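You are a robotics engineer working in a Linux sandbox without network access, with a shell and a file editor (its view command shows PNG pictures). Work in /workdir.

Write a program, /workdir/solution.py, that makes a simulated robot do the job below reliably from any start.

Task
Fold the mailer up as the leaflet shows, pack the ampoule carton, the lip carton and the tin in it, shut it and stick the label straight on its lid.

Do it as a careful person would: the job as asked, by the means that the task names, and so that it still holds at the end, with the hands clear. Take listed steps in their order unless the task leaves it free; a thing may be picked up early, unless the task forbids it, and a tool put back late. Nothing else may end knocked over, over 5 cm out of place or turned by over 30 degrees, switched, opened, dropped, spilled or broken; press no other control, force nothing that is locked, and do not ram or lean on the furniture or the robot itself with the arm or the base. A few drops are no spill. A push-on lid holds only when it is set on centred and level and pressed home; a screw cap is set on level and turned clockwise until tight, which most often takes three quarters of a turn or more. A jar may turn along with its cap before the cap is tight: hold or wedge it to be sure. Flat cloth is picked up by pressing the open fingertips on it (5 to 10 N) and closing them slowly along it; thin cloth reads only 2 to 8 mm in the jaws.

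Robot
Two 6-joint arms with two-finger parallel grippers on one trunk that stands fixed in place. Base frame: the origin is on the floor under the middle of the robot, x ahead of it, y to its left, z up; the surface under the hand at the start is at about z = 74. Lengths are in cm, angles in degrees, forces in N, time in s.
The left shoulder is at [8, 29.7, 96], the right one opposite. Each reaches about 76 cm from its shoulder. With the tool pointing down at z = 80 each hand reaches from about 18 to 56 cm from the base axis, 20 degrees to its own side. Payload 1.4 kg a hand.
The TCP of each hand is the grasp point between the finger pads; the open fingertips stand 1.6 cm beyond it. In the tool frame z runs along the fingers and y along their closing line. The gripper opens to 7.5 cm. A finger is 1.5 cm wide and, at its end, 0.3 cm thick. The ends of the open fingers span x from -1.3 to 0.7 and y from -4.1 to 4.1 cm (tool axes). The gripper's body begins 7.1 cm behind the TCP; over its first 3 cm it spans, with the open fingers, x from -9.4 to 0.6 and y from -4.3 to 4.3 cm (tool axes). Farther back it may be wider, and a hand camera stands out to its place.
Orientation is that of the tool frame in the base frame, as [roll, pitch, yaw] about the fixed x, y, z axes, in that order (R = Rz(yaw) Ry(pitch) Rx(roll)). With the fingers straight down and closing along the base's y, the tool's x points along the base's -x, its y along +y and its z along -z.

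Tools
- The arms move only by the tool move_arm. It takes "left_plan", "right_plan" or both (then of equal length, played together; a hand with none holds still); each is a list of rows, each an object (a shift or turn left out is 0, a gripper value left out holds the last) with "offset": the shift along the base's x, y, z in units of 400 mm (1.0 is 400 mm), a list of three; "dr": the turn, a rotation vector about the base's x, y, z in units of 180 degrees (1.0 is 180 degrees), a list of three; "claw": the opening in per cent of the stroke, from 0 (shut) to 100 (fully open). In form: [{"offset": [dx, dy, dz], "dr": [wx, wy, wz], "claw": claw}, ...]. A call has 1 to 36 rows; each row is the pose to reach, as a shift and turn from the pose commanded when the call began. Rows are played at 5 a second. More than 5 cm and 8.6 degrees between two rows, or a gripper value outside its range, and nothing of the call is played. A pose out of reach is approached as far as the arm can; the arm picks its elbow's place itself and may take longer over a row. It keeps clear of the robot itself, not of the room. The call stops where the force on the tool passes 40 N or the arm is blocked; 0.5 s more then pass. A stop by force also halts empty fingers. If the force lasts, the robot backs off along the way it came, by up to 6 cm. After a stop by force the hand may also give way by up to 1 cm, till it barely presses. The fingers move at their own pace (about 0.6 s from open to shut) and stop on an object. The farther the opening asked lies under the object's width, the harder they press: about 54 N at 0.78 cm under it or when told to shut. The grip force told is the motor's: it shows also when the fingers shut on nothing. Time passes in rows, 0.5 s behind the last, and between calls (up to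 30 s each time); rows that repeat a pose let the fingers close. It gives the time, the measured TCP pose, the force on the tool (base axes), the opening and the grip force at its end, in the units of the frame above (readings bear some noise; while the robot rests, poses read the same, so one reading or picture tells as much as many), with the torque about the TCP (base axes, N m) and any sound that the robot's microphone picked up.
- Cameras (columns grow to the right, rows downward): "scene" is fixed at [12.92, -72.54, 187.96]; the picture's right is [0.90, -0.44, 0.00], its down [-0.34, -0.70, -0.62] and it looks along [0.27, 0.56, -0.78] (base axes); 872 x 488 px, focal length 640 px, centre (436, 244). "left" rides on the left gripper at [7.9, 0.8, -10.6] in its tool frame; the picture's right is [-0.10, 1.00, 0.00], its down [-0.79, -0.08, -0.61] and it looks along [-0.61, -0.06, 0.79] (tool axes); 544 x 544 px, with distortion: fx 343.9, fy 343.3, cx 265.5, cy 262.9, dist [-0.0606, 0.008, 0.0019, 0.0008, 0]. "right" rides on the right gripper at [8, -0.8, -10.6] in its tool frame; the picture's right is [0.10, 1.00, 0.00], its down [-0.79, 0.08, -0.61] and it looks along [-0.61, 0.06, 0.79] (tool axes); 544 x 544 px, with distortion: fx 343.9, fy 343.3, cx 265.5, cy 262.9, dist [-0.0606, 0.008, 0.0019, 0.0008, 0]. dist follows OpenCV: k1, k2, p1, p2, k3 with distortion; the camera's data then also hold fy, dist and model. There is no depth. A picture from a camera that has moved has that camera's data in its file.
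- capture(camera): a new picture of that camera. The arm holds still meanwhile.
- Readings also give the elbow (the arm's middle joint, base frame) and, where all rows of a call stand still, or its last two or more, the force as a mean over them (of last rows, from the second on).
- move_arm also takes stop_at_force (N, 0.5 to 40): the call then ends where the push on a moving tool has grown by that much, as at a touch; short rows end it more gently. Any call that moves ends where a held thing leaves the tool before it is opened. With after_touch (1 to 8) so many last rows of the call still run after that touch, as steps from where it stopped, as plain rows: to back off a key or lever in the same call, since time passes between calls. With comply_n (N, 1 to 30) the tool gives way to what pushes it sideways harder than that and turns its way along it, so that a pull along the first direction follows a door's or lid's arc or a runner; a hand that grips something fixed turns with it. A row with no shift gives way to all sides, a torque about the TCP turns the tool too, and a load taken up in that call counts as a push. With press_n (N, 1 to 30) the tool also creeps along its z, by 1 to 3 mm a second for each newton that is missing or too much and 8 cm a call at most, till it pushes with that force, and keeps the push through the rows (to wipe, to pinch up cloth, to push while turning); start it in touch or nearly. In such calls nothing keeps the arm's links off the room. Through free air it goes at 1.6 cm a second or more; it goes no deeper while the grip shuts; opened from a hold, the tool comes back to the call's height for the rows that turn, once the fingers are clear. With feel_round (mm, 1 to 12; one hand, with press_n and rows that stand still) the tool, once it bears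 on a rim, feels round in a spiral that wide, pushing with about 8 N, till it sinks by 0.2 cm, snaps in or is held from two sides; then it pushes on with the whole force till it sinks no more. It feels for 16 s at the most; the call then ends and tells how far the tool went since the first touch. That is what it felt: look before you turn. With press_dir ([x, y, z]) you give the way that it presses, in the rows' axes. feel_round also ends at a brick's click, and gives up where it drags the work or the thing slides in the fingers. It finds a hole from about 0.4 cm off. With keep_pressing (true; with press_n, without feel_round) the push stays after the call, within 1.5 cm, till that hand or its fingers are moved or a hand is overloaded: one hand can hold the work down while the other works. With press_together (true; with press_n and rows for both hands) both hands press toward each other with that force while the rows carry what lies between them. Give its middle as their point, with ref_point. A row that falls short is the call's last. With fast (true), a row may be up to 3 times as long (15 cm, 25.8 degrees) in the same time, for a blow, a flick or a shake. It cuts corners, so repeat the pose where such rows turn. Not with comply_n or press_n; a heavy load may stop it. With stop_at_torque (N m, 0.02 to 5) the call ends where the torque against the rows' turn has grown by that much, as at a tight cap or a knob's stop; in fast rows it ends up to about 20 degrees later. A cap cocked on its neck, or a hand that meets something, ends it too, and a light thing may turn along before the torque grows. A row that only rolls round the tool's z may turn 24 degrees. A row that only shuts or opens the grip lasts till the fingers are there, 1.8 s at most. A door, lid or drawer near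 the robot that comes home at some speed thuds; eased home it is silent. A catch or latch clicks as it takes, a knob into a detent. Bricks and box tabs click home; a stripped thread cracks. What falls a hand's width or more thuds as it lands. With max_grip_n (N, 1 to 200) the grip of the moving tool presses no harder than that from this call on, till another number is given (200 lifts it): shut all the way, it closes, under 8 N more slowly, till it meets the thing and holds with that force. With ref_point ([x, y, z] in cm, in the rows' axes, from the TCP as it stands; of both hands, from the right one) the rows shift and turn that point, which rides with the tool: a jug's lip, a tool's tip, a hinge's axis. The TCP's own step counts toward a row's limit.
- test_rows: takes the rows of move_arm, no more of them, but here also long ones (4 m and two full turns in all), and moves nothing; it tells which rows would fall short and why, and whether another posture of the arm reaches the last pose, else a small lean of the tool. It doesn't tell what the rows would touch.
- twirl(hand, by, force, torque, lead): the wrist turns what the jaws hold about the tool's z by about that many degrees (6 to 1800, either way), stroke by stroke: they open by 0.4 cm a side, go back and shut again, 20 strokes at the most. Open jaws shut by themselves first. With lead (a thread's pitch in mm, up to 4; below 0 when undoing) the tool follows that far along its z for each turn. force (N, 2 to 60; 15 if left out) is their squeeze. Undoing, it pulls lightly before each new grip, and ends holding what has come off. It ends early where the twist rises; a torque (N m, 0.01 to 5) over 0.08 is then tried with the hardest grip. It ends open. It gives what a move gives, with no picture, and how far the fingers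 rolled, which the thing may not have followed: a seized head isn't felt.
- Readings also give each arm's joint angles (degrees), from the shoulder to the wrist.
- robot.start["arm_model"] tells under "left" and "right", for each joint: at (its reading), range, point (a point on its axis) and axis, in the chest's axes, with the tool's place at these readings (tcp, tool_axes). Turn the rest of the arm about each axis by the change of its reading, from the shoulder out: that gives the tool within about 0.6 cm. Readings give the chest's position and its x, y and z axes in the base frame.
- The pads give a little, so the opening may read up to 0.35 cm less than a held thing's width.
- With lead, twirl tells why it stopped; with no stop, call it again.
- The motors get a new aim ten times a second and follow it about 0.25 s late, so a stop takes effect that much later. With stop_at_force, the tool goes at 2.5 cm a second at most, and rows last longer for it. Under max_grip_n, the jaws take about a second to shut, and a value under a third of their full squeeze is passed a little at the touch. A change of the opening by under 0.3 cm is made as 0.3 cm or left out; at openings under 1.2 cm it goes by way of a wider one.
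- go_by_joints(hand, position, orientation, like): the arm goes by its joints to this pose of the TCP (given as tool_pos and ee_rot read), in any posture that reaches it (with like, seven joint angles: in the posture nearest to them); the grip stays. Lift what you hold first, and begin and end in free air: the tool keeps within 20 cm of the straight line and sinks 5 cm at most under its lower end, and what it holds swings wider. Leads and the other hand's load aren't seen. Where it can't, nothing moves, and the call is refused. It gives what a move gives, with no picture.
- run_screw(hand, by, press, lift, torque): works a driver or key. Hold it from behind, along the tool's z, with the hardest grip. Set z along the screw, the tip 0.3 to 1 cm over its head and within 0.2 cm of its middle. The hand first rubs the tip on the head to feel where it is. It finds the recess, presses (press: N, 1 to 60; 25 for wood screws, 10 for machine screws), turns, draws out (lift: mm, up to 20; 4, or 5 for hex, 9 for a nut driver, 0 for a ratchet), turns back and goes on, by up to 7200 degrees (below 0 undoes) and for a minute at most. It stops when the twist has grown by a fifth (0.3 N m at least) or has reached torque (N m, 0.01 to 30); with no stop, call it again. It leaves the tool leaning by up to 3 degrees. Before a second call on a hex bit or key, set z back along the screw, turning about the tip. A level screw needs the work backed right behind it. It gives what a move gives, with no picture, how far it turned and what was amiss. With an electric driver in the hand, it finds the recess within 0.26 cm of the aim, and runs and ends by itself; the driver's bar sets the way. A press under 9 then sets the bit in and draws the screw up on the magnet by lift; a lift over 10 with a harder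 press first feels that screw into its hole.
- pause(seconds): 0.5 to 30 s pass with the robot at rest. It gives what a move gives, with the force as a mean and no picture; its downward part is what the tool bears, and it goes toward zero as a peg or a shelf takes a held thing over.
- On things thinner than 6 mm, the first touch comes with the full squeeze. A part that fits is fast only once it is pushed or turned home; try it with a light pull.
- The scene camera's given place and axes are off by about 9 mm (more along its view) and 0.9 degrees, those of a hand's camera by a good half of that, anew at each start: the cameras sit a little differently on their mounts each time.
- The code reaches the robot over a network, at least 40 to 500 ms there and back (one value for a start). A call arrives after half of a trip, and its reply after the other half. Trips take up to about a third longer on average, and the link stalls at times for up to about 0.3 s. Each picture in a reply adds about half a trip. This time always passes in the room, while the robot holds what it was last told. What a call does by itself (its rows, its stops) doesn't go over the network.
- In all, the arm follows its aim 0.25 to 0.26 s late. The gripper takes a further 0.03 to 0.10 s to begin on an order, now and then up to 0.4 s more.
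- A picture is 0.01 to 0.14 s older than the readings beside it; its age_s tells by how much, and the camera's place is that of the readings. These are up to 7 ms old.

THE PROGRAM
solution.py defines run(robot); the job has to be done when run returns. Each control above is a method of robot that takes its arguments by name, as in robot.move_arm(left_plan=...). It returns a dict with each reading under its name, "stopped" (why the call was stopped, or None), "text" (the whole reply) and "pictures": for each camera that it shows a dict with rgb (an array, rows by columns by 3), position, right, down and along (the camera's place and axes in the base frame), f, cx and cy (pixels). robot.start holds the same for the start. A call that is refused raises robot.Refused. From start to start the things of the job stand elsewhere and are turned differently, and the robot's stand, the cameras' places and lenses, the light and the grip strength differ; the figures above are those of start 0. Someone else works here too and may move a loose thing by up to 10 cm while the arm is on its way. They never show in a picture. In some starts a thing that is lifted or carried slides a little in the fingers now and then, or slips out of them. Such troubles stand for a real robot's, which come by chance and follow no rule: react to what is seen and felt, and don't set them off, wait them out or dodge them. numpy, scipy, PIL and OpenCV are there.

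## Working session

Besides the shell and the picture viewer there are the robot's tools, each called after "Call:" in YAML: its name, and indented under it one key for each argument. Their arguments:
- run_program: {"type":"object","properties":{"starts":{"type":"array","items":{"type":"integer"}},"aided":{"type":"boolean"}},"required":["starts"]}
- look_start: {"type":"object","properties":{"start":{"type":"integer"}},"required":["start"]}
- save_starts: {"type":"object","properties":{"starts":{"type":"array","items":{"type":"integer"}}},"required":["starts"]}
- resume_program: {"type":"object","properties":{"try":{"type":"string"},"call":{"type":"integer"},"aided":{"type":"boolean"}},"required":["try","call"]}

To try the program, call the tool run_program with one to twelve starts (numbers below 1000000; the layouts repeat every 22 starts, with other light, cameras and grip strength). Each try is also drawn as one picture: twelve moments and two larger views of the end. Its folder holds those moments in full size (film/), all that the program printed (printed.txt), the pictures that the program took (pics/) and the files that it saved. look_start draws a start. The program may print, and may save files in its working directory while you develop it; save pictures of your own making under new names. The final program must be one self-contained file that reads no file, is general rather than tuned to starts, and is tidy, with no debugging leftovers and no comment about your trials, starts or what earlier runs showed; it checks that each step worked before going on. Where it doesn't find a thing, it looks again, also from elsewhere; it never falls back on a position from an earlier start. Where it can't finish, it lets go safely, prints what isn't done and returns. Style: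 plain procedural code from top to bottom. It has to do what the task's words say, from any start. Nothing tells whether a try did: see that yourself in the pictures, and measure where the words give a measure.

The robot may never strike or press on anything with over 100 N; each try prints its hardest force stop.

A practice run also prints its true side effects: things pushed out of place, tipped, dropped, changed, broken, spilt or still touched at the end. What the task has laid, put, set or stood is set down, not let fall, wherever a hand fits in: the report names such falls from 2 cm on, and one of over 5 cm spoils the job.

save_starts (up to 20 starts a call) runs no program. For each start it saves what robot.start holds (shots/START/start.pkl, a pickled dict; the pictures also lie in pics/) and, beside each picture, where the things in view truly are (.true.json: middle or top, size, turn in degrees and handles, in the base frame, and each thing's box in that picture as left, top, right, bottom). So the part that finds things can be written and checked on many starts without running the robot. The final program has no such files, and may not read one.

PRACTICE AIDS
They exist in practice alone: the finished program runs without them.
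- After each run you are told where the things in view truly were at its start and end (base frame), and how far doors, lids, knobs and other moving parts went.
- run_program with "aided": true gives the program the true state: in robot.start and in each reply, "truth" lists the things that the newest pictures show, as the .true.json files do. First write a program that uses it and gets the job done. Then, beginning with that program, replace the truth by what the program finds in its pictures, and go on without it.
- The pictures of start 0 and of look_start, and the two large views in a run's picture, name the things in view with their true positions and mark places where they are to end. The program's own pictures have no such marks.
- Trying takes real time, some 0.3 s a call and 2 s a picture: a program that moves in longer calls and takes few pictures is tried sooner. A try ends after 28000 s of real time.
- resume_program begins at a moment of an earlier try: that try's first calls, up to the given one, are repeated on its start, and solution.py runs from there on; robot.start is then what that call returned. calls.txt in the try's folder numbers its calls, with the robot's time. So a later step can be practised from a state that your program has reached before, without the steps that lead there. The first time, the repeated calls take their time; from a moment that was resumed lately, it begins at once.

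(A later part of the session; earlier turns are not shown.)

```bash
cd /workdir; sed -n 1,160p runs/071_start9/log.txt | grep -v " cap " | cut -c1-190
```

```text
   fit r ok sh 0.68 st 0.01 n1077 cam 2.5 6.1 M 34.9 0.8 262 (d 2.1 -0.1 1.4)
   fit l ok sh 0.73 st 0.01 n988 cam 1.6 3.3 M 34.5 1.0 -98 (d 1.7 0.1 0.8)
   fit l ok sh 0.73 st 0.01 n748 cam 0.1 0.3 M 34.4 1.1 -98 (d 1.6 0.2 0.8)
   fit r ok sh 0.76 st 0.01 n724 cam 0.2 0.8 M 34.5 1.1 -98 (d 1.7 0.2 1.2)
   fit l ok sh 0.73 st 0.04 n531 cam 0.3 0.8 M 34.1 1.3 -98 (d 1.3 0.4 1.0)
   fit r ok sh 0.77 st 0.00 n451 cam 0.2 0.6 M 33.8 1.2 -99 (d 1.0 0.3 0.4)
== survey t=18.8
== 012_fold_front_wall t=18.8
   fit l ok sh 0.62 st 0.01 n691 cam 0.0 0.1 M 34.2 1.2 -98 (d 1.4 0.3 0.6)
   fit r ok sh 0.65 st 0.01 n694 cam 0.0 0.2 M 34.4 1.3 -99 (d 1.6 0.4 0.1)
#17 drag l tip 16.8 -7.7 1.5 err -0.0 -0.4 -0.1 F 0 1 2 g0.0 | 32.8,0.9,-99 t0 
#17 drag r tip 16.9 7.0 1.5 err 0.1 -0.4 -0.1 F 0 3 3 g0.0 | 32.8,0.9,-99 t0 
#18 drag l tip 16.9 -7.8 0.0 err 0.1 -0.4 -0.0 F 0 2 5 g0.0 | 32.8,0.9,-99 t0 
#18 drag r tip 16.9 7.2 0.1 err 0.1 -0.2 -0.0 F 2 -2 6 g0.0 | 32.8,0.9,-99 t0 
#19 drag l tip 13.1 -6.5 1.1 err 0.5 -0.0 0.1 F 0 -2 -2 g0.0 | 34.6,-1.0,-95 t0 
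#19 drag r tip 18.7 12.8 0.9 err 0.4 -0.4 -0.2 F -2 5 -4 g0.0 | 34.6,-1.0,-95 t0 
#20 drag l tip 17.2 -7.3 10.2 err 0.4 0.1 0.1 F -0 -1 -3 g0.0 | 34.6,-1.0,-95 t0 
#20 drag r tip 17.2 7.2 10.0 err 0.4 -0.2 -0.1 F -1 3 -4 g0.0 | 34.6,-1.0,-95 t0 
   fit l ok sh 0.64 st 0.00 n795 cam 0.0 0.1 M 35.9 -0.8 -94 (d 1.3 0.2 0.5)
   fit r ok sh 0.71 st 0.01 n593 cam 0.1 0.3 M 36.0 -0.6 -94 (d 1.4 0.4 0.7)
   fit l ok sh 0.68 st 0.02 n795 cam 0.0 0.0 M 36.2 -0.6 -94 (d 1.6 0.4 1.1)
   fit r ok sh 0.68 st 0.01 n592 cam 0.0 0.1 M 36.0 -0.5 -94 (d 1.4 0.5 0.7)
#27 drag l tip 17.0 -7.6 1.4 err 0.2 -0.3 -0.2 F 0 -3 2 g0.0 | 34.6,-1.0,-95 t0 
#27 drag r tip 16.7 7.3 1.5 err -0.1 -0.0 -0.1 F 1 2 2 g0.0 | 34.6,-1.0,-95 t0 
#28 drag l tip 17.0 -7.7 -0.1 err 0.2 -0.3 -0.2 F -2 -0 7 g0.0 | 34.6,-1.0,-95 t0 
#28 drag r tip 16.8 7.2 0.1 err -0.0 -0.1 -0.0 F 1 2 8 g0.0 | 34.6,-1.0,-95 t0 
#29 drag l tip 15.3 -7.2 1.0 err 0.5 -0.0 -0.0 F -1 0 -4 g0.0 | 34.6,-1.0,-93 t0 
#29 drag r tip 17.9 9.9 1.2 err 0.3 -0.2 0.1 F -2 6 -4 g0.0 | 34.6,-1.0,-93 t0 
#30 drag l tip 17.3 -7.1 10.2 err 0.5 0.3 0.2 F -0 -2 -3 g0.0 | 34.6,-1.0,-93 t0 
#30 drag r tip 17.2 7.2 10.1 err 0.4 -0.1 0.1 F 1 -7 -3 g0.0 | 34.6,-1.0,-93 t0 
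   fit l ok sh 0.69 st 0.02 n761 cam 0.0 0.0 M 36.2 -0.7 -92 (d 1.6 0.3 0.5)
   fit r ok sh 0.73 st 0.01 n631 cam 0.0 0.1 M 36.1 -0.7 -93 (d 1.5 0.3 0.2)
   fit l ok sh 0.67 st 0.02 n793 cam 0.0 0.0 M 36.1 -0.7 -93 (d 1.5 0.3 0.4)
   fit r ok sh 0.69 st 0.00 n584 cam 0.0 0.0 M 36.0 -0.5 -93 (d 1.4 0.5 0.2)
#37 drag l tip 17.2 -7.6 1.3 err 0.4 -0.2 -0.3 F 0 -0 2 g0.0 | 34.6,-1.0,-93 t0 
#37 drag r tip 16.9 7.0 1.7 err 0.1 -0.3 0.1 F -0 2 1 g0.0 | 34.6,-1.0,-93 t0 
#38 drag l tip 17.3 -7.7 -0.1 err 0.5 -0.3 -0.2 F 1 2 9 g0.0 | 34.6,-1.0,-93 t0 
#38 drag r tip 16.8 7.2 0.0 err 0.0 -0.2 -0.0 F 2 -5 7 g0.0 | 34.6,-1.0,-93 t0 
#39 drag l tip 15.0 -6.7 1.3 err 0.0 0.1 0.2 F -1 0 -3 g0.0 | 34.6,-0.6,-92 t0 
#39 drag r tip 18.0 9.4 0.8 err 0.2 -0.0 -0.2 F -1 1 -3 g0.0 | 34.6,-0.6,-92 t0 
#40 drag l tip 17.0 -7.3 10.3 err 0.2 0.0 0.2 F 1 -2 -3 g0.0 | 34.6,-0.6,-92 t0 
#40 drag r tip 17.0 7.3 10.1 err 0.2 -0.0 -0.0 F 0 -0 -3 g0.0 | 34.6,-0.6,-92 t0 
   fit l ok sh 0.69 st 0.02 n761 cam 0.0 0.0 M 36.2 -0.3 -92 (d 1.6 0.3 0.4)
   fit r ok sh 0.73 st 0.01 n608 cam 0.0 0.1 M 36.1 -0.2 -92 (d 1.5 0.4 0.2)
  choose fold_front_wall r {'u': 6.9, 'lean': 20, 'forward': 3} cost 4.6 margin 28 q3 127 strain 9 room 0.4 (0.0s) cloud 13.6 ball 38 row 13/26 at [31.  3.  8.] table 6.7 beam 0.4
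  choose hold_down l {'place': (-0.8999999999999999, 4.7), 'lean': 40, 'forward': -20, 'turn': (0, 45)} cost 3.8 margin 16 q3 53 strain 14 room 0.9 (2.1s) cloud 7.0 ball 38 row 4/8 at [-13. 
   fit l ok sh 0.65 st 0.01 n669 cam 0.3 0.2 M 36.0 -0.6 -92 (d 1.4 -0.0 0.1)
#46 hold_down l tip -0.9 4.7 2.2 err 0.0 0.0 -0.3 F -1 7 2 g0.0 | 34.6,-0.6,-92 t0 
#47 hold_down l tip -0.6 4.5 0.1 err 0.3 -0.2 -0.4 F 1 1 24 g0.0 | 34.6,-0.6,-92 t0 
   fit r ok sh 0.70 st 0.01 n408 cam 0.1 0.3 M 36.3 0.1 -92 (d 1.7 0.7 0.2)
#49 pry_front_wall r tip 3.4 -11.1 1.4 err 0.2 -0.2 -0.2 F 5 -2 1 g5.99 | 34.6,-0.6,-92 t0 
#50 pry_front_wall r tip 3.3 -11.2 0.7 err 0.2 -0.2 0.3 F -0 1 11 g5.99 | 34.6,-0.6,-92 t0 
   TEXT stopped in row 4 (left hand): the force on the tool passed its limit at 40 N (the readings are from after the stop); the commanded pose is now the measured one [] [4.3, 0.2, -0.3] [-
#52 pry_front_wall r tip 2.9 -9.5 0.8 err -0.2 0.2 0.0 F 3 -11 7 g6.07 | 34.6,-0.6,-92 t0 
floor 0.30 edge -0.17
#53 pry_front_wall r tip 2.0 -9.3 1.5 err -0.3 0.1 -0.0 F -1 -5 4 g6.07 | 34.6,-0.6,-92 t0 fw:5
#54 pry_front_wall r tip 1.8 -4.8 7.2 err -0.5 1.4 0.4 F 2 -5 -3 g3.18 | 34.8,-0.6,-92 t0 fw:84
#55 pry_front_wall r tip 2.8 -10.5 9.7 err -0.3 0.5 0.0 F -0 -1 -2 g5.99 | 34.8,-0.6,-92 t0 fw:40
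   fit r ok sh 0.75 st 0.00 n363 cam 0.0 0.1 M 36.5 0.1 -92 (d 1.7 0.7 0.4) fw:40/40
#57 fold_front_wall r tip 6.7 -13.4 2.1 err -0.2 0.4 -0.5 F -1 -0 3 g0.0 | 34.8,-0.6,-92 t0 fw:40
   TEXT stopped in row 20 (right hand): the force on the tool passed its limit at 45 N (the readings are from after the stop); the commanded pose is now the measured one [] [5.2, -1.7, -0.6]
#59 fold_front_wall r tip 6.9 -1.0 1.4 err 0.0 -0.3 0.4 F 4 -11 32 g0.0 | 35.6,-0.5,-91 t0 fw:162 lfe:-79 rfe:-79
#60 fold_front_wall r tip 7.3 -10.4 10.1 err 0.4 -0.5 -0.2 F 1 -0 -3 g0.0 | 35.6,-0.5,-91 t0 fw:88 lfe:-40 rfe:-40
   fit r ok sh 0.65 st 0.01 n672 cam 0.0 0.2 M 37.2 0.2 -90 (d 1.6 0.7 0.6) fw:87/88 lfe:-43/-40 rfe:-40/-40
== 062_slide_box_right t=104.3
#64 true_up l tip 27.1 -6.5 20.0 err 0.3 -0.2 -0.0 F -1 2 -0 g0.0 | 35.6,-0.5,-91 t0 fw:88 lfe:-40 rfe:-40
#66 true_up r tip 3.6 -6.0 9.6 err 0.1 -0.1 -0.4 F 1 -1 -2 g3.96 | 35.6,-0.5,-91 t0 fw:88 lfe:-40 rfe:-40
   fit r ok sh 0.69 st 0.01 n589 cam 0.0 0.1 M 37.2 0.2 -90 (d 1.6 0.7 0.5)
#69 hold_front_wall r tip 3.2 -5.8 4.6 err -0.3 0.1 0.1 F 1 1 2 g2.96 | 35.6,-0.5,-91 t0 fw:88 lfe:-40 rfe:-40
#70 pinch r tip 3.3 -5.8 4.5 err -0.2 0.1 -0.0 F 1 -0 2 g0.26 | 35.7,-0.5,-90 t0 fw:86 lfe:-40 rfe:-40
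#71 hold_front_wall r tip 3.4 -5.9 4.4 err -0.1 -0.0 -0.1 F -1 1 17 g0.26 | 35.7,-0.5,-90 t0 fw:86 lfe:-40 rfe:-40
#72 slide_box r tip 5.1 -6.6 4.5 err -0.1 -0.0 -0.0 F -4 2 -1 g0.26 | 34.9,-2.2,-90 t0 fw:86 lfe:-40 rfe:-40
#73 release r tip 3.4 -5.9 4.6 err -0.1 0.0 0.1 F -0 -1 -2 g0.26 | 34.9,-2.2,-90 t0 fw:86 lfe:-40 rfe:-40
#74 release r tip 3.4 -5.9 4.6 err -0.1 0.0 0.1 F 0 0 -2 g3.03 | 34.9,-2.2,-90 t0 fw:86 lfe:-40 rfe:-40
#75 release r tip 3.5 -5.7 11.7 err -0.0 0.2 0.2 F 2 -3 -3 g3.03 | 34.9,-2.2,-90 t0 fw:86 lfe:-40 rfe:-40
   fit r ok sh 0.71 st 0.00 n478 cam 0.0 0.0 M 36.5 -1.6 -90 (d 1.6 0.6 -0.3)
== 076_fold_front_ear_right t=122.1
  choose fold_front_ear r {'lean': 28, 'forward': 0} cost 4.0 margin 25 q3 129 strain 2 room 0.5 (0.0s) cloud 5.8 ball 38 row 10/24 at [30.  1.  8.] table 7.9 beam 0.5
#78 true_up r tip 14.0 -12.5 8.4 err -0.0 -0.0 0.1 F -1 1 -0 g5.74 | 34.9,-2.2,-90 t0 fw:86 lfe:-40 rfe:-40
   fit l ok sh 0.69 st 0.01 n473 cam 0.0 0.1 M 36.5 -2.3 -90 (d 1.6 -0.1 -0.0)
#81 hold_front_wall l tip 3.7 -6.3 4.0 err 0.2 -0.4 -0.5 F 3 -2 2 g3.0 | 34.9,-2.2,-90 t0 fw:86 lfe:-40 rfe:-40
#82 pinch l tip 3.8 -6.2 4.0 err 0.3 -0.3 -0.5 F 1 -0 2 g0.22 | 34.6,-2.2,-90 t0 fw:86 lfe:-40 rfe:-40
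#83 hold_front_wall l tip 4.1 -6.3 3.9 err 0.6 -0.4 -0.6 F 1 -1 14 g0.22 | 34.6,-2.2,-90 t0 fw:86 lfe:-40 rfe:-40
   fit r ok sh 0.69 st 0.01 n515 cam 0.1 0.1 M 35.9 -1.9 -90 (d 1.3 0.3 0.3)
#85 pinch_fold r tip 11.3 -13.1 2.3 err 0.3 -0.6 -0.3 F 2 -0 3 g5.74 | 34.6,-2.2,-90 t0 fw:86 lfe:-40 rfe:-38
#86 lead_round r tip 13.3 -11.0 2.3 err 0.1 -0.7 -0.3 F -0 -4 -1 g4.59 | 34.6,-2.2,-90 t0 fw:86 lfe:-40 rfe:-20
#87 lead_round r tip 13.9 -9.2 2.3 err 0.1 -0.1 -0.3 F -1 -3 -0 g4.59 | 34.6,-2.2,-90 t0 fw:86 lfe:-40
#88 lead_round r tip 14.0 -8.3 2.5 err 0.1 -0.3 -0.1 F 0 -3 2 g4.59 | 34.6,-2.2,-90 t0 fw:86 lfe:-40 rfe:16
#89 lead_round r tip 13.7 -7.2 2.4 err 0.1 -0.5 -0.2 F 1 -5 2 g4.59 | 34.6,-2.2,-90 t0 fw:86 lfe:-40 rfe:37
#90 lead_round r tip 12.9 -6.4 2.4 err -0.1 -0.7 -0.2 F 4 -3 2 g4.59 | 34.6,-2.2,-90 t0 fw:86 lfe:-40 rfe:56
#91 lead_round r tip 12.1 -5.7 2.3 err 0.1 -0.9 -0.3 F 3 -4 1 g4.59 | 34.6,-2.2,-90 t0 fw:86 lfe:-40 rfe:73
#92 lead_round r tip 11.3 -5.4 2.3 err 0.5 -0.9 -0.3 F 3 -3 2 g4.59 | 34.6,-2.2,-90 t0 fw:86 lfe:-40 rfe:87
#93 lead_round r tip 10.2 -5.1 2.2 err 0.4 -0.6 -0.4 F 3 -1 2 g4.59 | 34.6,-2.2,-90 t0 fw:86 lfe:-40 rfe:105
#94 lead_round r tip 9.4 -5.3 2.3 err 0.5 -0.7 -0.3 F 3 -3 1 g4.29 | 34.6,-2.2,-90 t0 fw:86 lfe:-40 rfe:119
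#95 lead_round r tip 8.5 -5.6 2.2 err 0.4 -0.7 -0.4 F 4 -3 2 g3.92 | 34.6,-2.2,-90 t0 fw:86 lfe:-40 rfe:136
#96 pinch_fold r tip 8.1 -4.9 2.2 err 0.5 -0.3 -0.4 F 1 -3 1 g2.63 | 34.6,-2.2,-90 t0 fw:86 lfe:-40 rfe:140
#97 pinch_fold r tip 8.0 -5.3 2.4 err 0.4 0.3 -0.2 F 0 3 -1 g0.55 | 34.7,-2.1,-89 t0 fw:87 lfe:-40 rfe:172
#98 fold_front_ear r tip 14.5 -4.8 8.3 err 0.2 -0.3 -0.0 F -1 0 -2 g4.55 | 34.7,-2.1,-89 t0 fw:86 lfe:-40 rfe:93
   fit r ok sh 0.56 st 0.01 n768 cam 0.0 0.1 M 36.2 -1.9 -89 (d 1.5 0.2 0.2) rfe:94/93
#100 release l tip 3.4 -5.7 4.1 err 0.1 -0.2 -0.4 F 2 -1 -3 g0.22 | 34.7,-2.2,-89 t0 fw:86 lfe:-40 rfe:93
#101 release l tip 3.0 -5.3 4.4 err -0.2 0.2 -0.1 F 0 -0 -2 g3.03 | 34.8,-2.3,-89 t0 fw:86 lfe:-40 rfe:93
#102 release l tip 3.3 -5.4 11.6 err 0.0 0.1 0.1 F 1 -2 -3 g3.03 | 34.8,-2.3,-89 t0 fw:86 lfe:-40 rfe:93
== 102_fold_front_ear_left t=157.4
  choose fold_front_ear l {'lean': 12, 'forward': 0} cost 45.3 margin 39 q3 116 strain 2 room -0.9 (0.0s) cloud 11.3 ball 38 row 7/24 at [-31.  -7.   2.] table 11.1 beam -0.8
   fit r ok sh 0.61 st 0.01 n536 cam 0.0 0.1 M 36.2 -1.6 -89 (d 1.4 0.7 -0.1)
#106 hold_front_wall r tip 6.3 -6.7 4.2 err 0.1 -0.8 -0.3 F 1 1 3 g2.96 | 34.8,-2.3,-89 t0 fw:86 lfe:-40 rfe:93
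#107 pinch r tip 6.2 -6.5 4.1 err -0.0 -0.6 -0.4 F 0 0 1 g0.22 | 34.1,-2.2,-89 t0 fw:87 lfe:-40 rfe:93
#108 hold_front_wall r tip 6.6 -6.5 4.0 err 0.4 -0.6 -0.5 F 1 -1 16 g0.22 | 34.1,-2.2,-89 t0 fw:87 lfe:-40 rfe:93
   fit l ok sh 0.68 st 0.01 n471 cam 0.0 0.0 M 35.6 -2.1 -89 (d 1.5 0.1 -0.3)
   TEXT  ["left hand out of reach, approached as far as the arm can: row 2 (row 2: the arm would meet the robot's body; short by 0.4 cm and 0.0 degrees)"] [0.0, -0.2, 2.2] [0.5, 0.0, 15.1]
#110 pinch_fold l tip 12.1 -12.6 6.7 err 1.1 -0.2 4.1 F -0 -0 2 g5.85 | 34.1,-2.2,-89 t0 fw:87 lfe:-40 rfe:93
PRINT Trying again, as a hand was stopped on its way.
#111 back_off l tip 12.1 -12.1 6.8 err -0.0 0.5 0.0 F 2 1 4 g7.47 | 31.9,-4.5,-87 t0 fw:84 lfe:-39 rfe:81
#111 back_off r tip 8.6 -8.4 1.7 err 2.5 -2.7 -2.3 F -1 2 3 g2.04 | 31.9,-4.5,-87 t0 fw:84 lfe:-39 rfe:81
#112 back_off l tip 14.2 -12.6 17.7 err 0.3 -0.0 0.2 F -0 -0 -3 g7.51 | 31.8,-4.6,-87 t0 fw:84 lfe:-39 rfe:80
#113 back_off r tip 15.1 -10.1 9.3 err 3.4 -3.8 -3.0 F -0 0 -2 g2.04 | 30.6,-6.4,-84 t0 fw:83 lfe:-39 rfe:79
#115 true_up l tip 35.2 -2.1 25.9 err 0.1 0.0 -0.1 F 1 -2 -2 g7.51 | 30.6,-6.4,-84 t0 fw:83 lfe:-39 rfe:79
#117 true_up r tip 31.1 -3.0 25.9 err 0.2 -0.1 -0.1 F -0 -1 -2 g7.51 | 30.6,-6.4,-84 t0 fw:83 rfe:79
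   fit l ok sh 0.65 st 0.03 n849 cam 0.0 0.1 M 32.1 -6.0 -84 (d 1.5 0.4 -0.3) fw:83/83 lfe:-3/-39 rfe:94/79
   fit r ok sh 0.61 st 0.01 n840 cam 0.1 0.1 M 32.1 -6.1 -84 (d 1.5 0.3 0.0) fw:83/83 lfe:-34/-39 rfe:94/79
   fit r ok sh 0.70 st 0.01 n829 cam 0.1 0.2 M 32.0 -6.0 -84 (d 1.4 0.4 -0.1) fw:84/83 lfe:-34/-39 rfe:94/79
   fit r ok sh 0.55 st 0.01 n700 cam 0.1 0.2 M 31.8 -6.1 -84 (d 1.2 0.3 -0.3) fw:87/83 lfe:-34/-39 rfe:94/79
   fit l ok sh 0.75 st 0.01 n578 cam 0.0 0.1 M 31.9 -6.1 -84 (d 1.3 0.3 -0.4) fw:87/83 lfe:-34/-39 rfe:94/79
   fit l ok sh 0.84 st 0.03 n315 cam 0.0 0.2 M 31.8 -6.0 -84 (d 1.2 0.4 -0.3) fw:87/83 lfe:-34/-39 rfe:94/79
== 127_slide_box_right t=197.9
```

View /workdir/runs/071_start9/film.png

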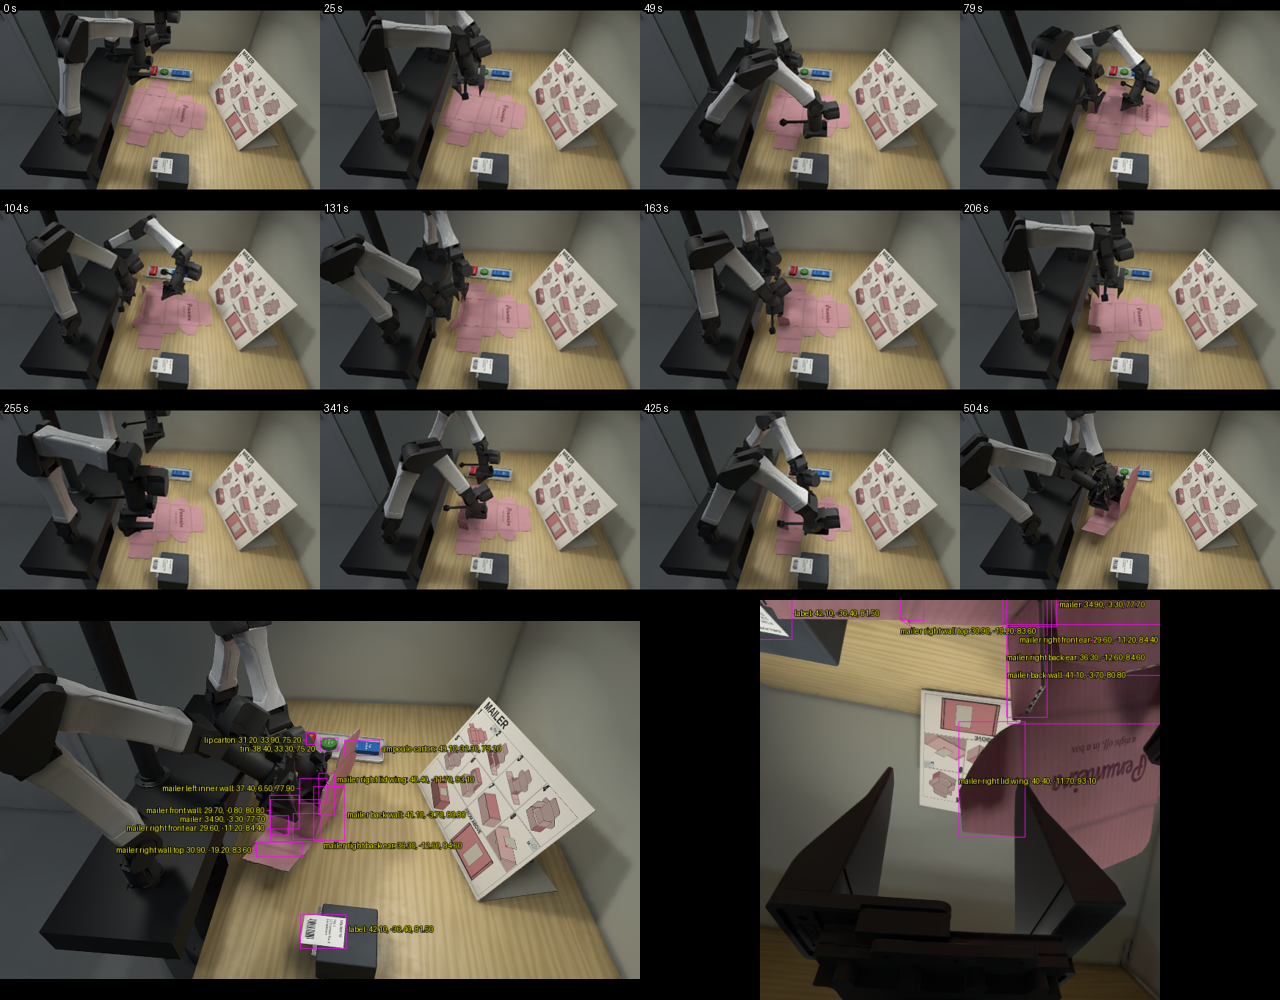

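```bash
cd /workdir; for s in 0 20 2; do echo "=== $s"; n=$(grep -n "roll_left_side t" runs/071_start$s/log.txt | head -1 | cut -d: -f1); sed -n "$n,+36p" runs/071_start$s/log.txt | grep -v " cap " | sed -E 's/ lfe:[0-9]+//; s/ fw:[0-9]+//' | cut -c1-170; done
```

```text
=== 0
== 195_roll_left_side t=307.6
   fit l ok sh 0.53 st 0.01 n1092 cam 0.1 0.1 M 37.0 -1.5 -89 (d 0.2 -0.4 -0.1)
#199 hold_down l tip 5.1 -1.4 2.0 err 0.1 -0.4 -0.3 F 2 -0 2 g0.0 | 36.8,-1.1,-89 t0 lbe:96 low:2 lwT:5 rbe:96 rfe:93
#200 hold_down l tip 5.1 -1.5 0.5 err 0.1 -0.5 0.1 F 2 -1 12 g0.0 | 36.8,-1.1,-89 t0 lbe:96 low:2 lwT:5 rbe:96 rfe:93
#201 raise_back_wall r tip 10.0 9.2 8.4 err -0.2 0.1 -0.3 F -2 5 -0 g4.05 | 36.8,-1.1,-89 t0 lbe:96 low:2 lwT:5 rbe:96 rfe:93
   fit r ok sh 0.64 st 0.00 n591 cam 0.1 0.1 M 37.2 -1.4 -89 (d 0.4 -0.3 0.0) bw:-1/0
#203 raise_back_wall r tip 10.3 10.6 1.6 err 0.1 0.0 -0.1 F 2 -5 1 g4.05 | 36.8,-1.1,-89 t0 lbe:96 low:2 lwT:5 rbe:96
#204 pinch r tip 10.1 10.6 1.6 err -0.1 -0.1 -0.1 F 0 -1 0 g0.22 | 36.8,-1.2,-89 t0 lbe:96 low:2 lwT:5 rbe:89
#205 raise_back_wall r tip 9.9 6.3 5.2 err -0.3 -0.1 -0.1 F -1 1 6 g0.22 | 36.7,-1.2,-89 t0 bw:64 lbe:96 low:2 rbe:88 rfe:93
#206 raise_back_wall r tip 10.2 9.1 3.9 err 0.0 -0.1 -0.1 F 2 -5 1 g0.22 | 36.7,-1.3,-90 t0 bw:30 lbe:96 low:2 lwT:5 rbe:89 rfe:93
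#207 raise_back_wall r tip 10.1 9.1 3.9 err -0.1 -0.1 -0.1 F -1 1 -0 g4.03 | 36.7,-1.3,-90 t0 bw:25 lbe:96 low:2 lwT:5 rbe:89 rfe:93
#208 raise_back_wall r tip 10.1 5.7 10.1 err -0.1 0.1 0.1 F -2 3 -1 g4.03 | 36.7,-1.3,-90 t0 bw:25 lbe:96 low:2 lwT:5 rbe:89 rfe:93
#209 raise_back_wall r tip 10.3 7.3 10.2 err 0.1 -0.1 -0.3 F 2 -6 -0 g4.03 | 36.7,-1.3,-90 t0 bw:25 lbe:96 low:2 lwT:5 rbe:89 rfe:93
   fit r ok sh 0.47 st 0.02 n653 cam 0.1 0.1 M 37.1 -1.5 -89 (d 0.4 -0.2 0.6) bw:23/25
#211 raise_back_wall r tip 10.4 8.9 3.4 err 0.2 -0.1 -0.1 F 2 -6 0 g4.03 | 36.7,-1.3,-90 t0 bw:25 lbe:96 low:2 lwT:5 rbe:89
#212 pinch r tip 10.2 8.9 3.4 err -0.0 -0.1 -0.1 F -1 -3 1 g0.22 | 36.7,-1.3,-90 t0 bw:25 lbe:96 low:2 lwT:5 rbe:89
#213 raise_back_wall r tip 9.9 4.2 4.7 err -0.3 -0.0 -0.0 F -0 1 4 g0.22 | 36.7,-1.3,-90 t0 bw:88 lbe:96 low:2 rbe:88 rfe:93
#215 roll_left_side r tip 10.0 3.8 4.4 err -0.2 -0.3 -0.3 F 1 1 7 g0.22 | 36.7,-1.3,-90 t0 lbe:96 rbe:88 rfe:93
#217 true_up l tip 26.7 -1.2 7.0 err -0.1 -0.5 -0.4 F 1 2 -2 g0.0 | 36.7,-1.3,-90 t0 bw:88 liw:10 lwT:5 rbe:88 rfe:93
   fit l ok sh 0.53 st 0.01 n909 cam 0.1 0.1 M 37.1 -1.3 -90 (d 0.4 -0.0 0.4) bw:89/88/92 lbe:101/96
#219 roll_side l tip 22.4 -0.5 1.2 err 0.1 0.2 0.2 F 4 2 -2 g0.0 | 36.7,-1.4,-90 t0 bw:88 liw:14 low:4 lwT:8 rbe:88
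#220 roll_side l tip 9.2 0.6 3.1 err -0.4 0.6 1.1 F -2 2 2 g1.67 | 36.7,-1.6,-90 t0 lbe:91 liw:89 low:89 lwT:80 rbe:88
#221 roll_side l tip 9.5 3.3 3.0 err -0.2 0.0 1.0 F 2 -4 10 g1.54 | 38.0,-1.2,-97 t0 lbe:90 liw:102 low:90 lwT:71 rbe:82
#222 roll_side l tip 9.8 2.8 1.6 err 0.1 -0.5 0.2 F 2 0 24 g1.56 | 38.0,-1.2,-97 t0 bw:89 lbe:92 liw:104 low:90 lwT:70 rbe:82
#223 roll_side l tip 10.0 2.9 1.7 err 0.0 -0.4 0.3 F 2 -0 21 g1.1 | 38.0,-1.2,-97 t0 bw:89 lbe:91 liw:110 low:90 lwT:69 rbe:82
   TEXT  ["left hand out of reach, approached as far as the arm can: row 10 (row 10: the arm would meet the robot's body; short by 0.5 cm and 1.0 degrees)"] [0.7, 2.6, 26
#224 roll_side l tip 10.1 2.5 1.2 err 0.4 -0.8 -0.2 F 3 1 27 g1.52 | 37.9,-1.2,-97 t0 bw:89 lbe:90 liw:105 low:90 lwT:70 rbe:83
PRINT Trying again, as a hand was stopped on its way.
#225 back_off l tip 9.2 2.3 1.1 err -0.9 -0.2 -0.0 F -1 2 26 g3.3 | 37.0,-1.5,-101 t0 lbe:90 liw:104 low:90 lwT:71 rbe:82
#225 back_off r tip 11.0 2.7 2.8 err 0.5 -1.2 -1.5 F 1 1 7 g2.0 | 37.0,-1.5,-101 t0 lbe:90 liw:104 low:90 lwT:71 rbe:82
   TEXT  ["right hand out of reach, approached as far as the arm can: row 4 (row 4: the arm would meet the robot's body; short by 1.0 cm and 0.0 degrees)"] [1.3, -0.2, 26
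#226 back_off r tip 12.9 -2.6 3.7 err 2.4 -2.0 -7.9 F -1 3 -3 g2.02 | 35.9,-1.8,-107 t0 lbe:90 liw:104 low:90 lwT:71 rbe:67
   TEXT  ["left hand out of reach, approached as far as the arm can: row 1 (row 1: the arm would meet the robot's body; short by 2.3 cm and 1.0 degrees)"] [0.7, -0.4, 26.
=== 20
== 193_roll_left_side t=383.8
   fit l ok sh 0.57 st 0.01 n1716 cam 0.0 0.2 M 36.9 0.2 -90 (d -0.4 -0.4 -0.1)
#197 hold_down l tip 5.1 -1.2 2.2 err 0.1 -0.2 -0.2 F 1 1 2 g0.0 | 37.3,0.6,-90 t0 lbe:97 low:3 lwT:6 rbe:97 rfe:93
#198 hold_down l tip 5.2 -1.3 0.3 err 0.2 -0.3 -0.1 F -1 1 11 g0.0 | 37.3,0.6,-90 t0 lbe:97 low:3 lwT:6 rbe:97 rfe:93
#199 raise_back_wall r tip 10.1 9.1 8.3 err -0.1 -0.1 -0.3 F -4 5 -1 g4.03 | 37.3,0.6,-90 t0 lbe:97 low:3 lwT:6 rbe:97 rfe:93
   fit r ok sh 0.64 st 0.00 n621 cam 0.1 0.1 M 37.1 0.3 -90 (d -0.2 -0.3 0.0) bw:-1/-0
#201 raise_back_wall r tip 10.3 10.5 1.6 err 0.1 -0.1 -0.1 F 3 -9 2 g4.03 | 37.3,0.6,-90 t0 lbe:97 low:3 lwT:6 rbe:97
#202 pinch r tip 10.0 10.5 1.7 err -0.2 -0.1 -0.1 F 1 -4 1 g0.22 | 37.3,0.6,-90 t0 lbe:97 low:3 lwT:6 rbe:89
#203 raise_back_wall r tip 10.0 6.1 5.0 err -0.2 -0.2 -0.3 F -1 3 3 g0.19 | 37.0,0.4,-92 t0 bw:64 lbe:97 low:3 lwT:6 rbe:87 rfe:93
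#204 raise_back_wall r tip 10.3 8.9 3.8 err 0.1 -0.3 -0.2 F 1 -5 -0 g0.19 | 37.1,0.4,-92 t0 bw:30 lbe:97 low:3 lwT:6 rbe:88 rfe:93
#205 raise_back_wall r tip 10.3 9.0 3.9 err 0.1 -0.1 -0.2 F 1 -4 1 g4.01 | 37.1,0.4,-92 t0 bw:26 lbe:97 low:3 lwT:6 rbe:88 rfe:93
#206 raise_back_wall r tip 10.3 5.5 10.0 err 0.1 -0.1 -0.0 F -1 3 -2 g4.01 | 37.1,0.4,-92 t0 bw:26 lbe:97 low:3 lwT:6 rbe:88 rfe:93
#207 raise_back_wall r tip 10.5 7.2 10.4 err 0.3 -0.2 -0.1 F 2 -7 -1 g4.01 | 37.1,0.4,-92 t0 bw:26 lbe:97 low:3 lwT:6 rbe:88 rfe:93
   fit r ok sh 0.51 st 0.00 n528 cam 0.1 0.2 M 37.0 0.2 -91 (d -0.1 -0.2 1.2) bw:24/26
#209 raise_back_wall r tip 10.4 9.0 3.6 err 0.2 0.0 0.0 F 3 -8 1 g4.01 | 37.1,0.4,-92 t0 bw:26 lbe:97 low:3 lwT:6 rbe:88
#210 pinch r tip 10.3 9.0 3.6 err 0.1 -0.0 -0.0 F 2 -7 0 g0.22 | 37.1,0.3,-92 t0 bw:25 lbe:97 low:3 lwT:6 rbe:89 rfe:93
#211 raise_back_wall r tip 10.0 4.0 4.7 err -0.2 -0.1 0.0 F -0 -0 5 g0.19 | 36.9,0.3,-93 t0 bw:88 lbe:97 low:3 lwT:6 rbe:87 rfe:93
#213 roll_left_side r tip 9.9 3.8 4.5 err -0.3 -0.3 -0.2 F 1 2 13 g0.19 | 37.0,0.3,-93 t0 bw:88 lbe:97 rbe:87 rfe:93
   fit l ok sh 0.59 st 0.00 n817 cam 0.0 0.0 M 36.8 0.3 -92 (d -0.2 0.0 0.7) bw:89/88/94 lbe:104/97
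#216 roll_side l tip 22.5 -0.7 1.0 err 0.1 0.0 -0.0 F 2 2 -3 g0.0 | 36.9,0.2,-93 t0 bw:88 liw:13 low:4 lwT:9 rbe:88 rfe:93
#217 roll_side l tip 9.2 0.5 2.8 err -0.5 0.5 0.8 F -3 2 2 g1.68 | 37.0,0.1,-93 t0 lbe:91 liw:93 low:90 lwT:76 rbe:88 rfe:93
   TEXT stopped in row 4 (left hand): the held thing left the tool; the commanded pose is now the measured one [] [-0.3, -0.3, 0.7] [0.0, 0.0, 0.7]
#219 roll_side l tip 9.5 3.0 2.0 err -0.2 -0.3 -0.0 F 2 -3 6 g1.44 | 37.9,0.3,-98 t0 lbe:90 liw:106 low:90 lwT:70 rbe:84 rfe:93
#220 roll_side l tip 9.6 2.1 0.8 err -0.1 -1.2 -0.6 F 2 -1 26 g1.46 | 37.9,0.3,-98 t0 lbe:90 liw:106 low:90 lwT:70 rbe:84 rfe:93
#221 roll_side l tip 9.9 2.4 1.1 err -0.1 -0.9 -0.3 F -0 -0 22 g0.94 | 37.9,0.3,-98 t0 lbe:90 liw:106 low:90 lwT:74 rbe:84 rfe:93
   TEXT  ["left hand out of reach, approached as far as the arm can: row 10 (row 10: the arm would meet the robot's body; short by 2.1 cm and 4.0 degrees)", 'heard: click
#222 roll_side l tip 9.9 2.1 0.5 err 0.2 -1.2 -0.9 F -2 2 25 g1.54 | 37.9,0.3,-98 t0 lbe:90 liw:89 low:90 lwT:91 rbe:84 rfe:93
PRINT Trying again, as a hand was stopped on its way.
#223 back_off l tip 9.3 2.0 0.5 err -0.6 -0.1 -0.0 F -2 2 24 g3.31 | 37.2,0.5,-101 t0 lbe:90 liw:85 low:90 lwT:94 rbe:83 rfe:92
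#223 back_off r tip 10.9 3.0 2.6 err 0.6 -1.2 -1.8 F 0 1 8 g1.99 | 37.2,0.5,-101 t0 lbe:90 liw:85 low:90 lwT:94 rbe:83 rfe:92
   TEXT  ["right hand out of reach, approached as far as the arm can: row 4 (row 4: the arm would meet the robot's body; short by 1.2 cm and 0.0 degrees)"] [1.4, -2.6, 23
#224 back_off r tip 13.0 -2.4 3.2 err 2.6 -2.2 -8.5 F -1 3 -6 g2.02 | 35.2,0.2,-111 t1 lbe:90 liw:85 low:90 lwT:94 rbe:54 rfe:64
   TEXT  ["left hand out of reach, approached as far as the arm can: row 1 (row 1: the arm would meet the robot's body; short by 2.4 cm and 1.0 degrees)"] [1.5, -2.0, 25.
=== 2
== 285_roll_left_side t=416.2
   fit l ok sh 0.56 st 0.00 n1593 cam 0.0 0.0 M 37.4 -6.6 -88 (d -0.3 -0.6 -0.3)
#289 hold_down l tip 2.8 -1.2 2.2 err -0.2 -0.2 -0.2 F 0 0 2 g0.0 | 37.7,-6.0,-88 t0 lbe:96 lwT:4 rbe:96 rfe:92
#290 hold_down l tip 2.8 -1.3 0.4 err -0.2 -0.3 -0.1 F 4 -3 11 g0.0 | 37.7,-6.0,-88 t0 lbe:96 lwT:4 rbe:96 rfe:92
#291 raise_back_wall r tip 10.0 9.2 8.9 err -0.2 -0.0 0.2 F -3 6 -1 g4.0 | 37.7,-6.0,-88 t0 lbe:96 lwT:4 rbe:96 rfe:92
   fit r ok sh 0.57 st 0.00 n610 cam 0.1 0.1 M 37.5 -6.4 -88 (d -0.2 -0.4 -0.4) bw:-2/0
#293 raise_back_wall r tip 10.1 10.6 1.9 err -0.1 -0.0 0.2 F 1 -8 1 g4.0 | 37.7,-6.0,-88 t0 lbe:96 rbe:96 rfe:92
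#294 pinch r tip 10.0 10.7 1.9 err -0.2 0.1 0.2 F -1 0 2 g0.22 | 37.7,-6.1,-89 t0 lbe:96 rbe:90 rfe:92
#295 raise_back_wall r tip 9.9 6.2 5.4 err -0.3 -0.1 0.0 F 1 0 6 g0.22 | 37.6,-6.1,-89 t0 bw:64 lbe:96 rbe:89 rfe:92
#296 raise_back_wall r tip 10.1 9.1 4.1 err -0.1 -0.1 0.1 F -1 -1 1 g0.22 | 37.6,-6.1,-89 t0 bw:30 lbe:96 rbe:90 rfe:92
#297 raise_back_wall r tip 10.1 9.1 4.1 err -0.1 -0.1 0.1 F 1 -3 2 g4.01 | 37.6,-6.1,-89 t0 bw:25 lbe:96 rbe:90 rfe:92
#298 raise_back_wall r tip 10.1 5.7 10.4 err -0.1 0.1 0.3 F -0 5 -1 g4.01 | 37.6,-6.1,-89 t0 bw:25 lbe:96 lwT:4 rbe:90 rfe:92
#299 raise_back_wall r tip 10.1 7.4 10.6 err -0.1 0.0 0.1 F -0 0 0 g4.01 | 37.6,-6.1,-89 t0 bw:25 lbe:96 lwT:4 rbe:90 rfe:92
   fit r ok sh 0.47 st 0.01 n634 cam 0.0 0.1 M 37.4 -6.5 -89 (d -0.2 -0.4 0.2) bw:23/25
#301 raise_back_wall r tip 10.1 9.1 3.8 err -0.1 0.1 0.2 F 2 -8 1 g4.01 | 37.6,-6.1,-89 t0 bw:25 lbe:96 rbe:90 rfe:92
#302 pinch r tip 10.0 9.1 3.7 err -0.2 0.1 0.2 F 0 -5 2 g0.22 | 37.6,-6.2,-89 t0 bw:25 lbe:96 rbe:90 rfe:92
#303 raise_back_wall r tip 9.9 4.1 4.8 err -0.3 -0.1 0.1 F 1 0 5 g0.22 | 37.6,-6.2,-89 t0 bw:87 lbe:96 rbe:89 rfe:92
#305 roll_left_side r tip 10.0 3.9 4.5 err -0.2 -0.3 -0.2 F -2 3 8 g0.22 | 37.6,-6.2,-89 t0 bw:88 lbe:96 rbe:89 rfe:92
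   fit l ok sh 0.44 st 0.05 n981 cam 0.2 0.4 M 37.7 -6.7 -89 (d 0.1 -0.5 -0.2) bw:87/88/92 lbe:104/96
#308 roll_side l tip 22.2 -1.0 0.6 err -0.1 -0.3 -0.4 F 3 1 4 g0.0 | 37.6,-6.2,-89 t0 bw:88 liw:24 lwT:7 rbe:89 rfe:92
#309 roll_side l tip 9.2 0.3 2.7 err -0.5 0.3 0.7 F 0 0 4 g1.51 | 37.5,-6.6,-89 t0 lbe:93 liw:98 low:90 lwT:73 rbe:91 rfe:92
   TEXT stopped in row 1 (left hand): the held thing left the tool; the commanded pose is now the measured one [] [-0.9, -0.1, 0.6] [0.5, 0.8, 0.1]
#311 roll_side l tip 9.7 3.1 1.8 err 0.0 -0.2 -0.2 F 4 -1 3 g1.51 | 37.7,-6.5,-90 t0 lbe:90 liw:104 low:90 lwT:75 rbe:90 rfe:92
   TEXT  ['heard: click, click'] [0.2, 0.6, 22.2] [-5.0, -1.6, 18.5]
#312 roll_side l tip 9.7 2.4 1.0 err 0.0 -0.9 -0.4 F 1 0 22 g1.53 | 37.7,-6.5,-90 t0 lbe:90 liw:89 low:90 lwT:90 rbe:90 rfe:92
#313 roll_side l tip 9.8 2.4 1.0 err -0.2 -0.9 -0.4 F -1 1 20 g0.88 | 37.7,-6.5,-90 t0 lbe:90 liw:89 low:90 lwT:91 rbe:90 rfe:92
#314 roll_side l tip 9.5 2.9 1.5 err -0.5 -0.4 -0.0 F 1 0 6 g0.88 | 37.7,-6.5,-90 t0 lbe:90 liw:89 low:90 lwT:91 rbe:90 rfe:92
#315 roll_left_side r tip 10.0 3.9 4.8 err -0.0 -0.0 0.1 F 1 -2 -4 g0.22 | 37.7,-6.5,-89 t0 lbe:90 liw:89 low:90 lwT:91 rbe:90 rfe:92
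#316 roll_left_side r tip 9.8 3.7 4.6 err -0.1 -0.2 -0.1 F -0 0 -2 g3.02 | 37.7,-6.5,-89 t0 lbe:90 liw:89 low:90 lwT:91 rbe:90 rfe:92
#317 roll_left_side r tip 10.1 -2.1 14.6 err 0.1 -0.7 -0.8 F 1 1 -3 g3.02 | 37.7,-6.5,-89 t0 bw:87 lbe:90 liw:89 low:90 lwT:91 rfe:92
#318 release l tip 9.6 3.3 1.8 err -0.4 -0.0 0.3 F -1 2 -3 g0.88 | 38.1,-6.4,-89 t1 bw:87 lbe:90 liw:89 low:90 lwT:91 rfe:92
#319 release l tip 9.4 3.6 2.0 err -0.5 0.3 0.5 F 0 0 -1 g2.99 | 38.1,-6.4,-89 t0 bw:87 lbe:90 liw:89 low:90 lwT:90 rfe:92
#320 release l tip 10.0 3.4 8.5 err 0.0 0.1 0.0 F -2 2 -4 g2.99 | 38.1,-6.4,-89 t0 bw:87 lbe:90 liw:89 low:90 lwT:90 rfe:92
```

```bash
cd /workdir; echo "=== 2"; n=$(grep -n "#320 " runs/071_start2/log.txt | head -1 | cut -d: -f1); sed -n "$n,+75p" runs/071_start2/log.txt | grep -E "fit|==|PRINT|TEXT|choose|TRAV" | cut -c1-200
```

```text
=== 2
   fit r ok sh 0.50 st 0.01 n344 cam 0.1 0.1 M 37.4 -6.3 -91 (d -0.7 0.1 -2.3) bw:83/87 rbe:87/90
== 321_slide_box_left t=479.8
   fit l BAD sh 0.22 st 0.01 n459 cam 0.0 0.0 M 37.0 -6.6 -91 (d -1.1 -0.2 -2.4)
PRINT Trying again, as the mailer is not as expected.
   fit r ok sh 0.62 st 0.03 n1101 cam 0.0 0.0 M 37.5 -6.6 -89 (d -0.6 -0.2 -0.0) bw:87/87 lfe:92/90 lbe:92/90 low:89/90 lwT:98/90 liw:11/89
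   fit l ok sh 0.66 st 0.04 n698 cam 0.1 0.1 M 37.4 -6.7 -89 (d -0.7 -0.3 -0.2) bw:87/87 lfe:-36/90 lbe:92/90 low:91/90 lwT:99/90 liw:11/89
   fit r ok sh 0.53 st 0.00 n679 cam 0.0 0.1 M 37.5 -6.8 -89 (d -0.6 -0.4 -0.3) bw:87/87 lfe:-36/90 lbe:92/90 low:91/90 lwT:99/90 liw:11/89
   fit r ok sh 0.66 st 0.01 n544 cam 0.0 0.1 M 37.5 -6.7 -89 (d -0.6 -0.3 -0.1) bw:86/87 lfe:-36/90 lbe:92/90 low:92/90 lwT:100/90 liw:12/89
   fit l ok sh 0.76 st 0.01 n307 cam 0.0 0.1 M 37.6 -6.7 -89 (d -0.5 -0.3 -0.2) bw:86/87 lfe:90/90 lbe:91/90 low:92/90 lwT:100/90 liw:12/89
   fit l BAD sh 0.35 st 0.72 n232 cam 0.0 0.0 M 37.6 -6.7 -89 (d -0.5 -0.3 -0.2) bw:86/87 lfe:90/90 lbe:91/90 low:88/90 lwT:100/90 liw:12/89
== 341_slide_box_left t=509.6
   fit l BAD sh 0.23 st 0.01 n480 cam 0.0 0.0 M 37.6 -7.0 -89 (d -0.5 -0.6 -0.4) liw:12/89
PRINT Trying again, as the mailer is not as expected.
   fit r ok sh 0.63 st 0.03 n1084 cam 0.1 0.0 M 37.5 -6.5 -89 (d -0.6 -0.1 -0.0) bw:87/87 lfe:90/90 lbe:91/90 low:89/90 lwT:99/90 liw:10/89
   fit l ok sh 0.66 st 0.04 n691 cam 0.1 0.2 M 37.5 -6.7 -89 (d -0.6 -0.3 -0.2) bw:87/87 lfe:-30/90 lbe:91/90 low:92/90 lwT:100/90 liw:9/89
   fit r ok sh 0.58 st 0.00 n602 cam 0.0 0.1 M 37.5 -6.8 -89 (d -0.6 -0.4 -0.3) bw:87/87 lfe:-30/90 lbe:91/90 low:92/90 lwT:100/90 liw:9/89
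   fit r ok sh 0.69 st 0.01 n563 cam 0.0 0.1 M 37.5 -6.7 -89 (d -0.6 -0.3 -0.1) bw:86/87 lfe:-30/90 lbe:91/90 low:92/90 lwT:101/90 liw:30/89
   fit l ok sh 0.75 st 0.01 n373 cam 0.0 0.1 M 37.6 -6.7 -89 (d -0.5 -0.3 -0.2) bw:86/87 lfe:90/90 lbe:90/90 low:90/90 lwT:99/90 liw:88/89
   fit l BAD sh 0.28 st 0.81 n199 cam 0.0 0.1 M 37.6 -6.7 -89 (d -0.5 -0.3 -0.2) bw:86/87 lfe:90/90 lbe:90/90 low:86/90 lwT:98/90 liw:87/89
== 359_slide_box_left t=548.7
   fit l ok sh 0.32 st 0.00 n478 cam 0.0 0.0 M 37.5 -7.0 -89 (d -0.6 -0.6 0.3)
   fit l BAD sh 0.28 st 0.00 n428 cam 0.0 0.0 M 38.0 6.1 -90 (d -0.4 -0.4 1.2)
PRINT Trying again, as the mailer is not as expected.
   fit l ok sh 0.60 st 0.03 n1256 cam 0.1 0.0 M 37.8 5.9 -91 (d -0.6 -0.6 -0.2) bw:87/87 lfe:90/90 lbe:90/90 low:91/90 lwT:72/89 liw:38/91
   fit l ok sh 0.66 st 0.01 n888 cam 0.0 0.1 M 37.9 5.9 -91 (d -0.5 -0.6 -0.0) bw:86/87 lfe:90/90 lbe:90/90 low:90/90 lwT:30/89 liw:121/91
   fit r ok sh 0.61 st 0.00 n878 cam 0.1 0.2 M 37.8 6.1 -91 (d -0.6 -0.4 0.0) bw:87/87 lfe:90/90 lbe:89/90 low:92/90 lwT:29/89 liw:119/91
   fit l ok sh 0.62 st 0.07 n635 cam 0.1 0.1 M 37.9 6.2 -91 (d -0.5 -0.3 0.1) bw:86/87 lfe:-32/90 lbe:89/90 low:91/90 lwT:28/89 liw:91/91
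   fit r ok sh 0.64 st 0.01 n497 cam 0.0 0.0 M 37.9 6.1 -91 (d -0.5 -0.4 0.2) bw:87/87 lfe:-28/90 lbe:89/90 low:93/90 lwT:28/89 liw:91/91
   fit r ok sh 0.77 st 0.00 n249 cam 0.0 0.0 M 37.9 6.1 -91 (d -0.5 -0.4 0.1) bw:86/87 lfe:-28/90 lbe:89/90 low:93/90 lwT:28/89 liw:91/91
== 385_lift_side_flap_right t=598.3
```

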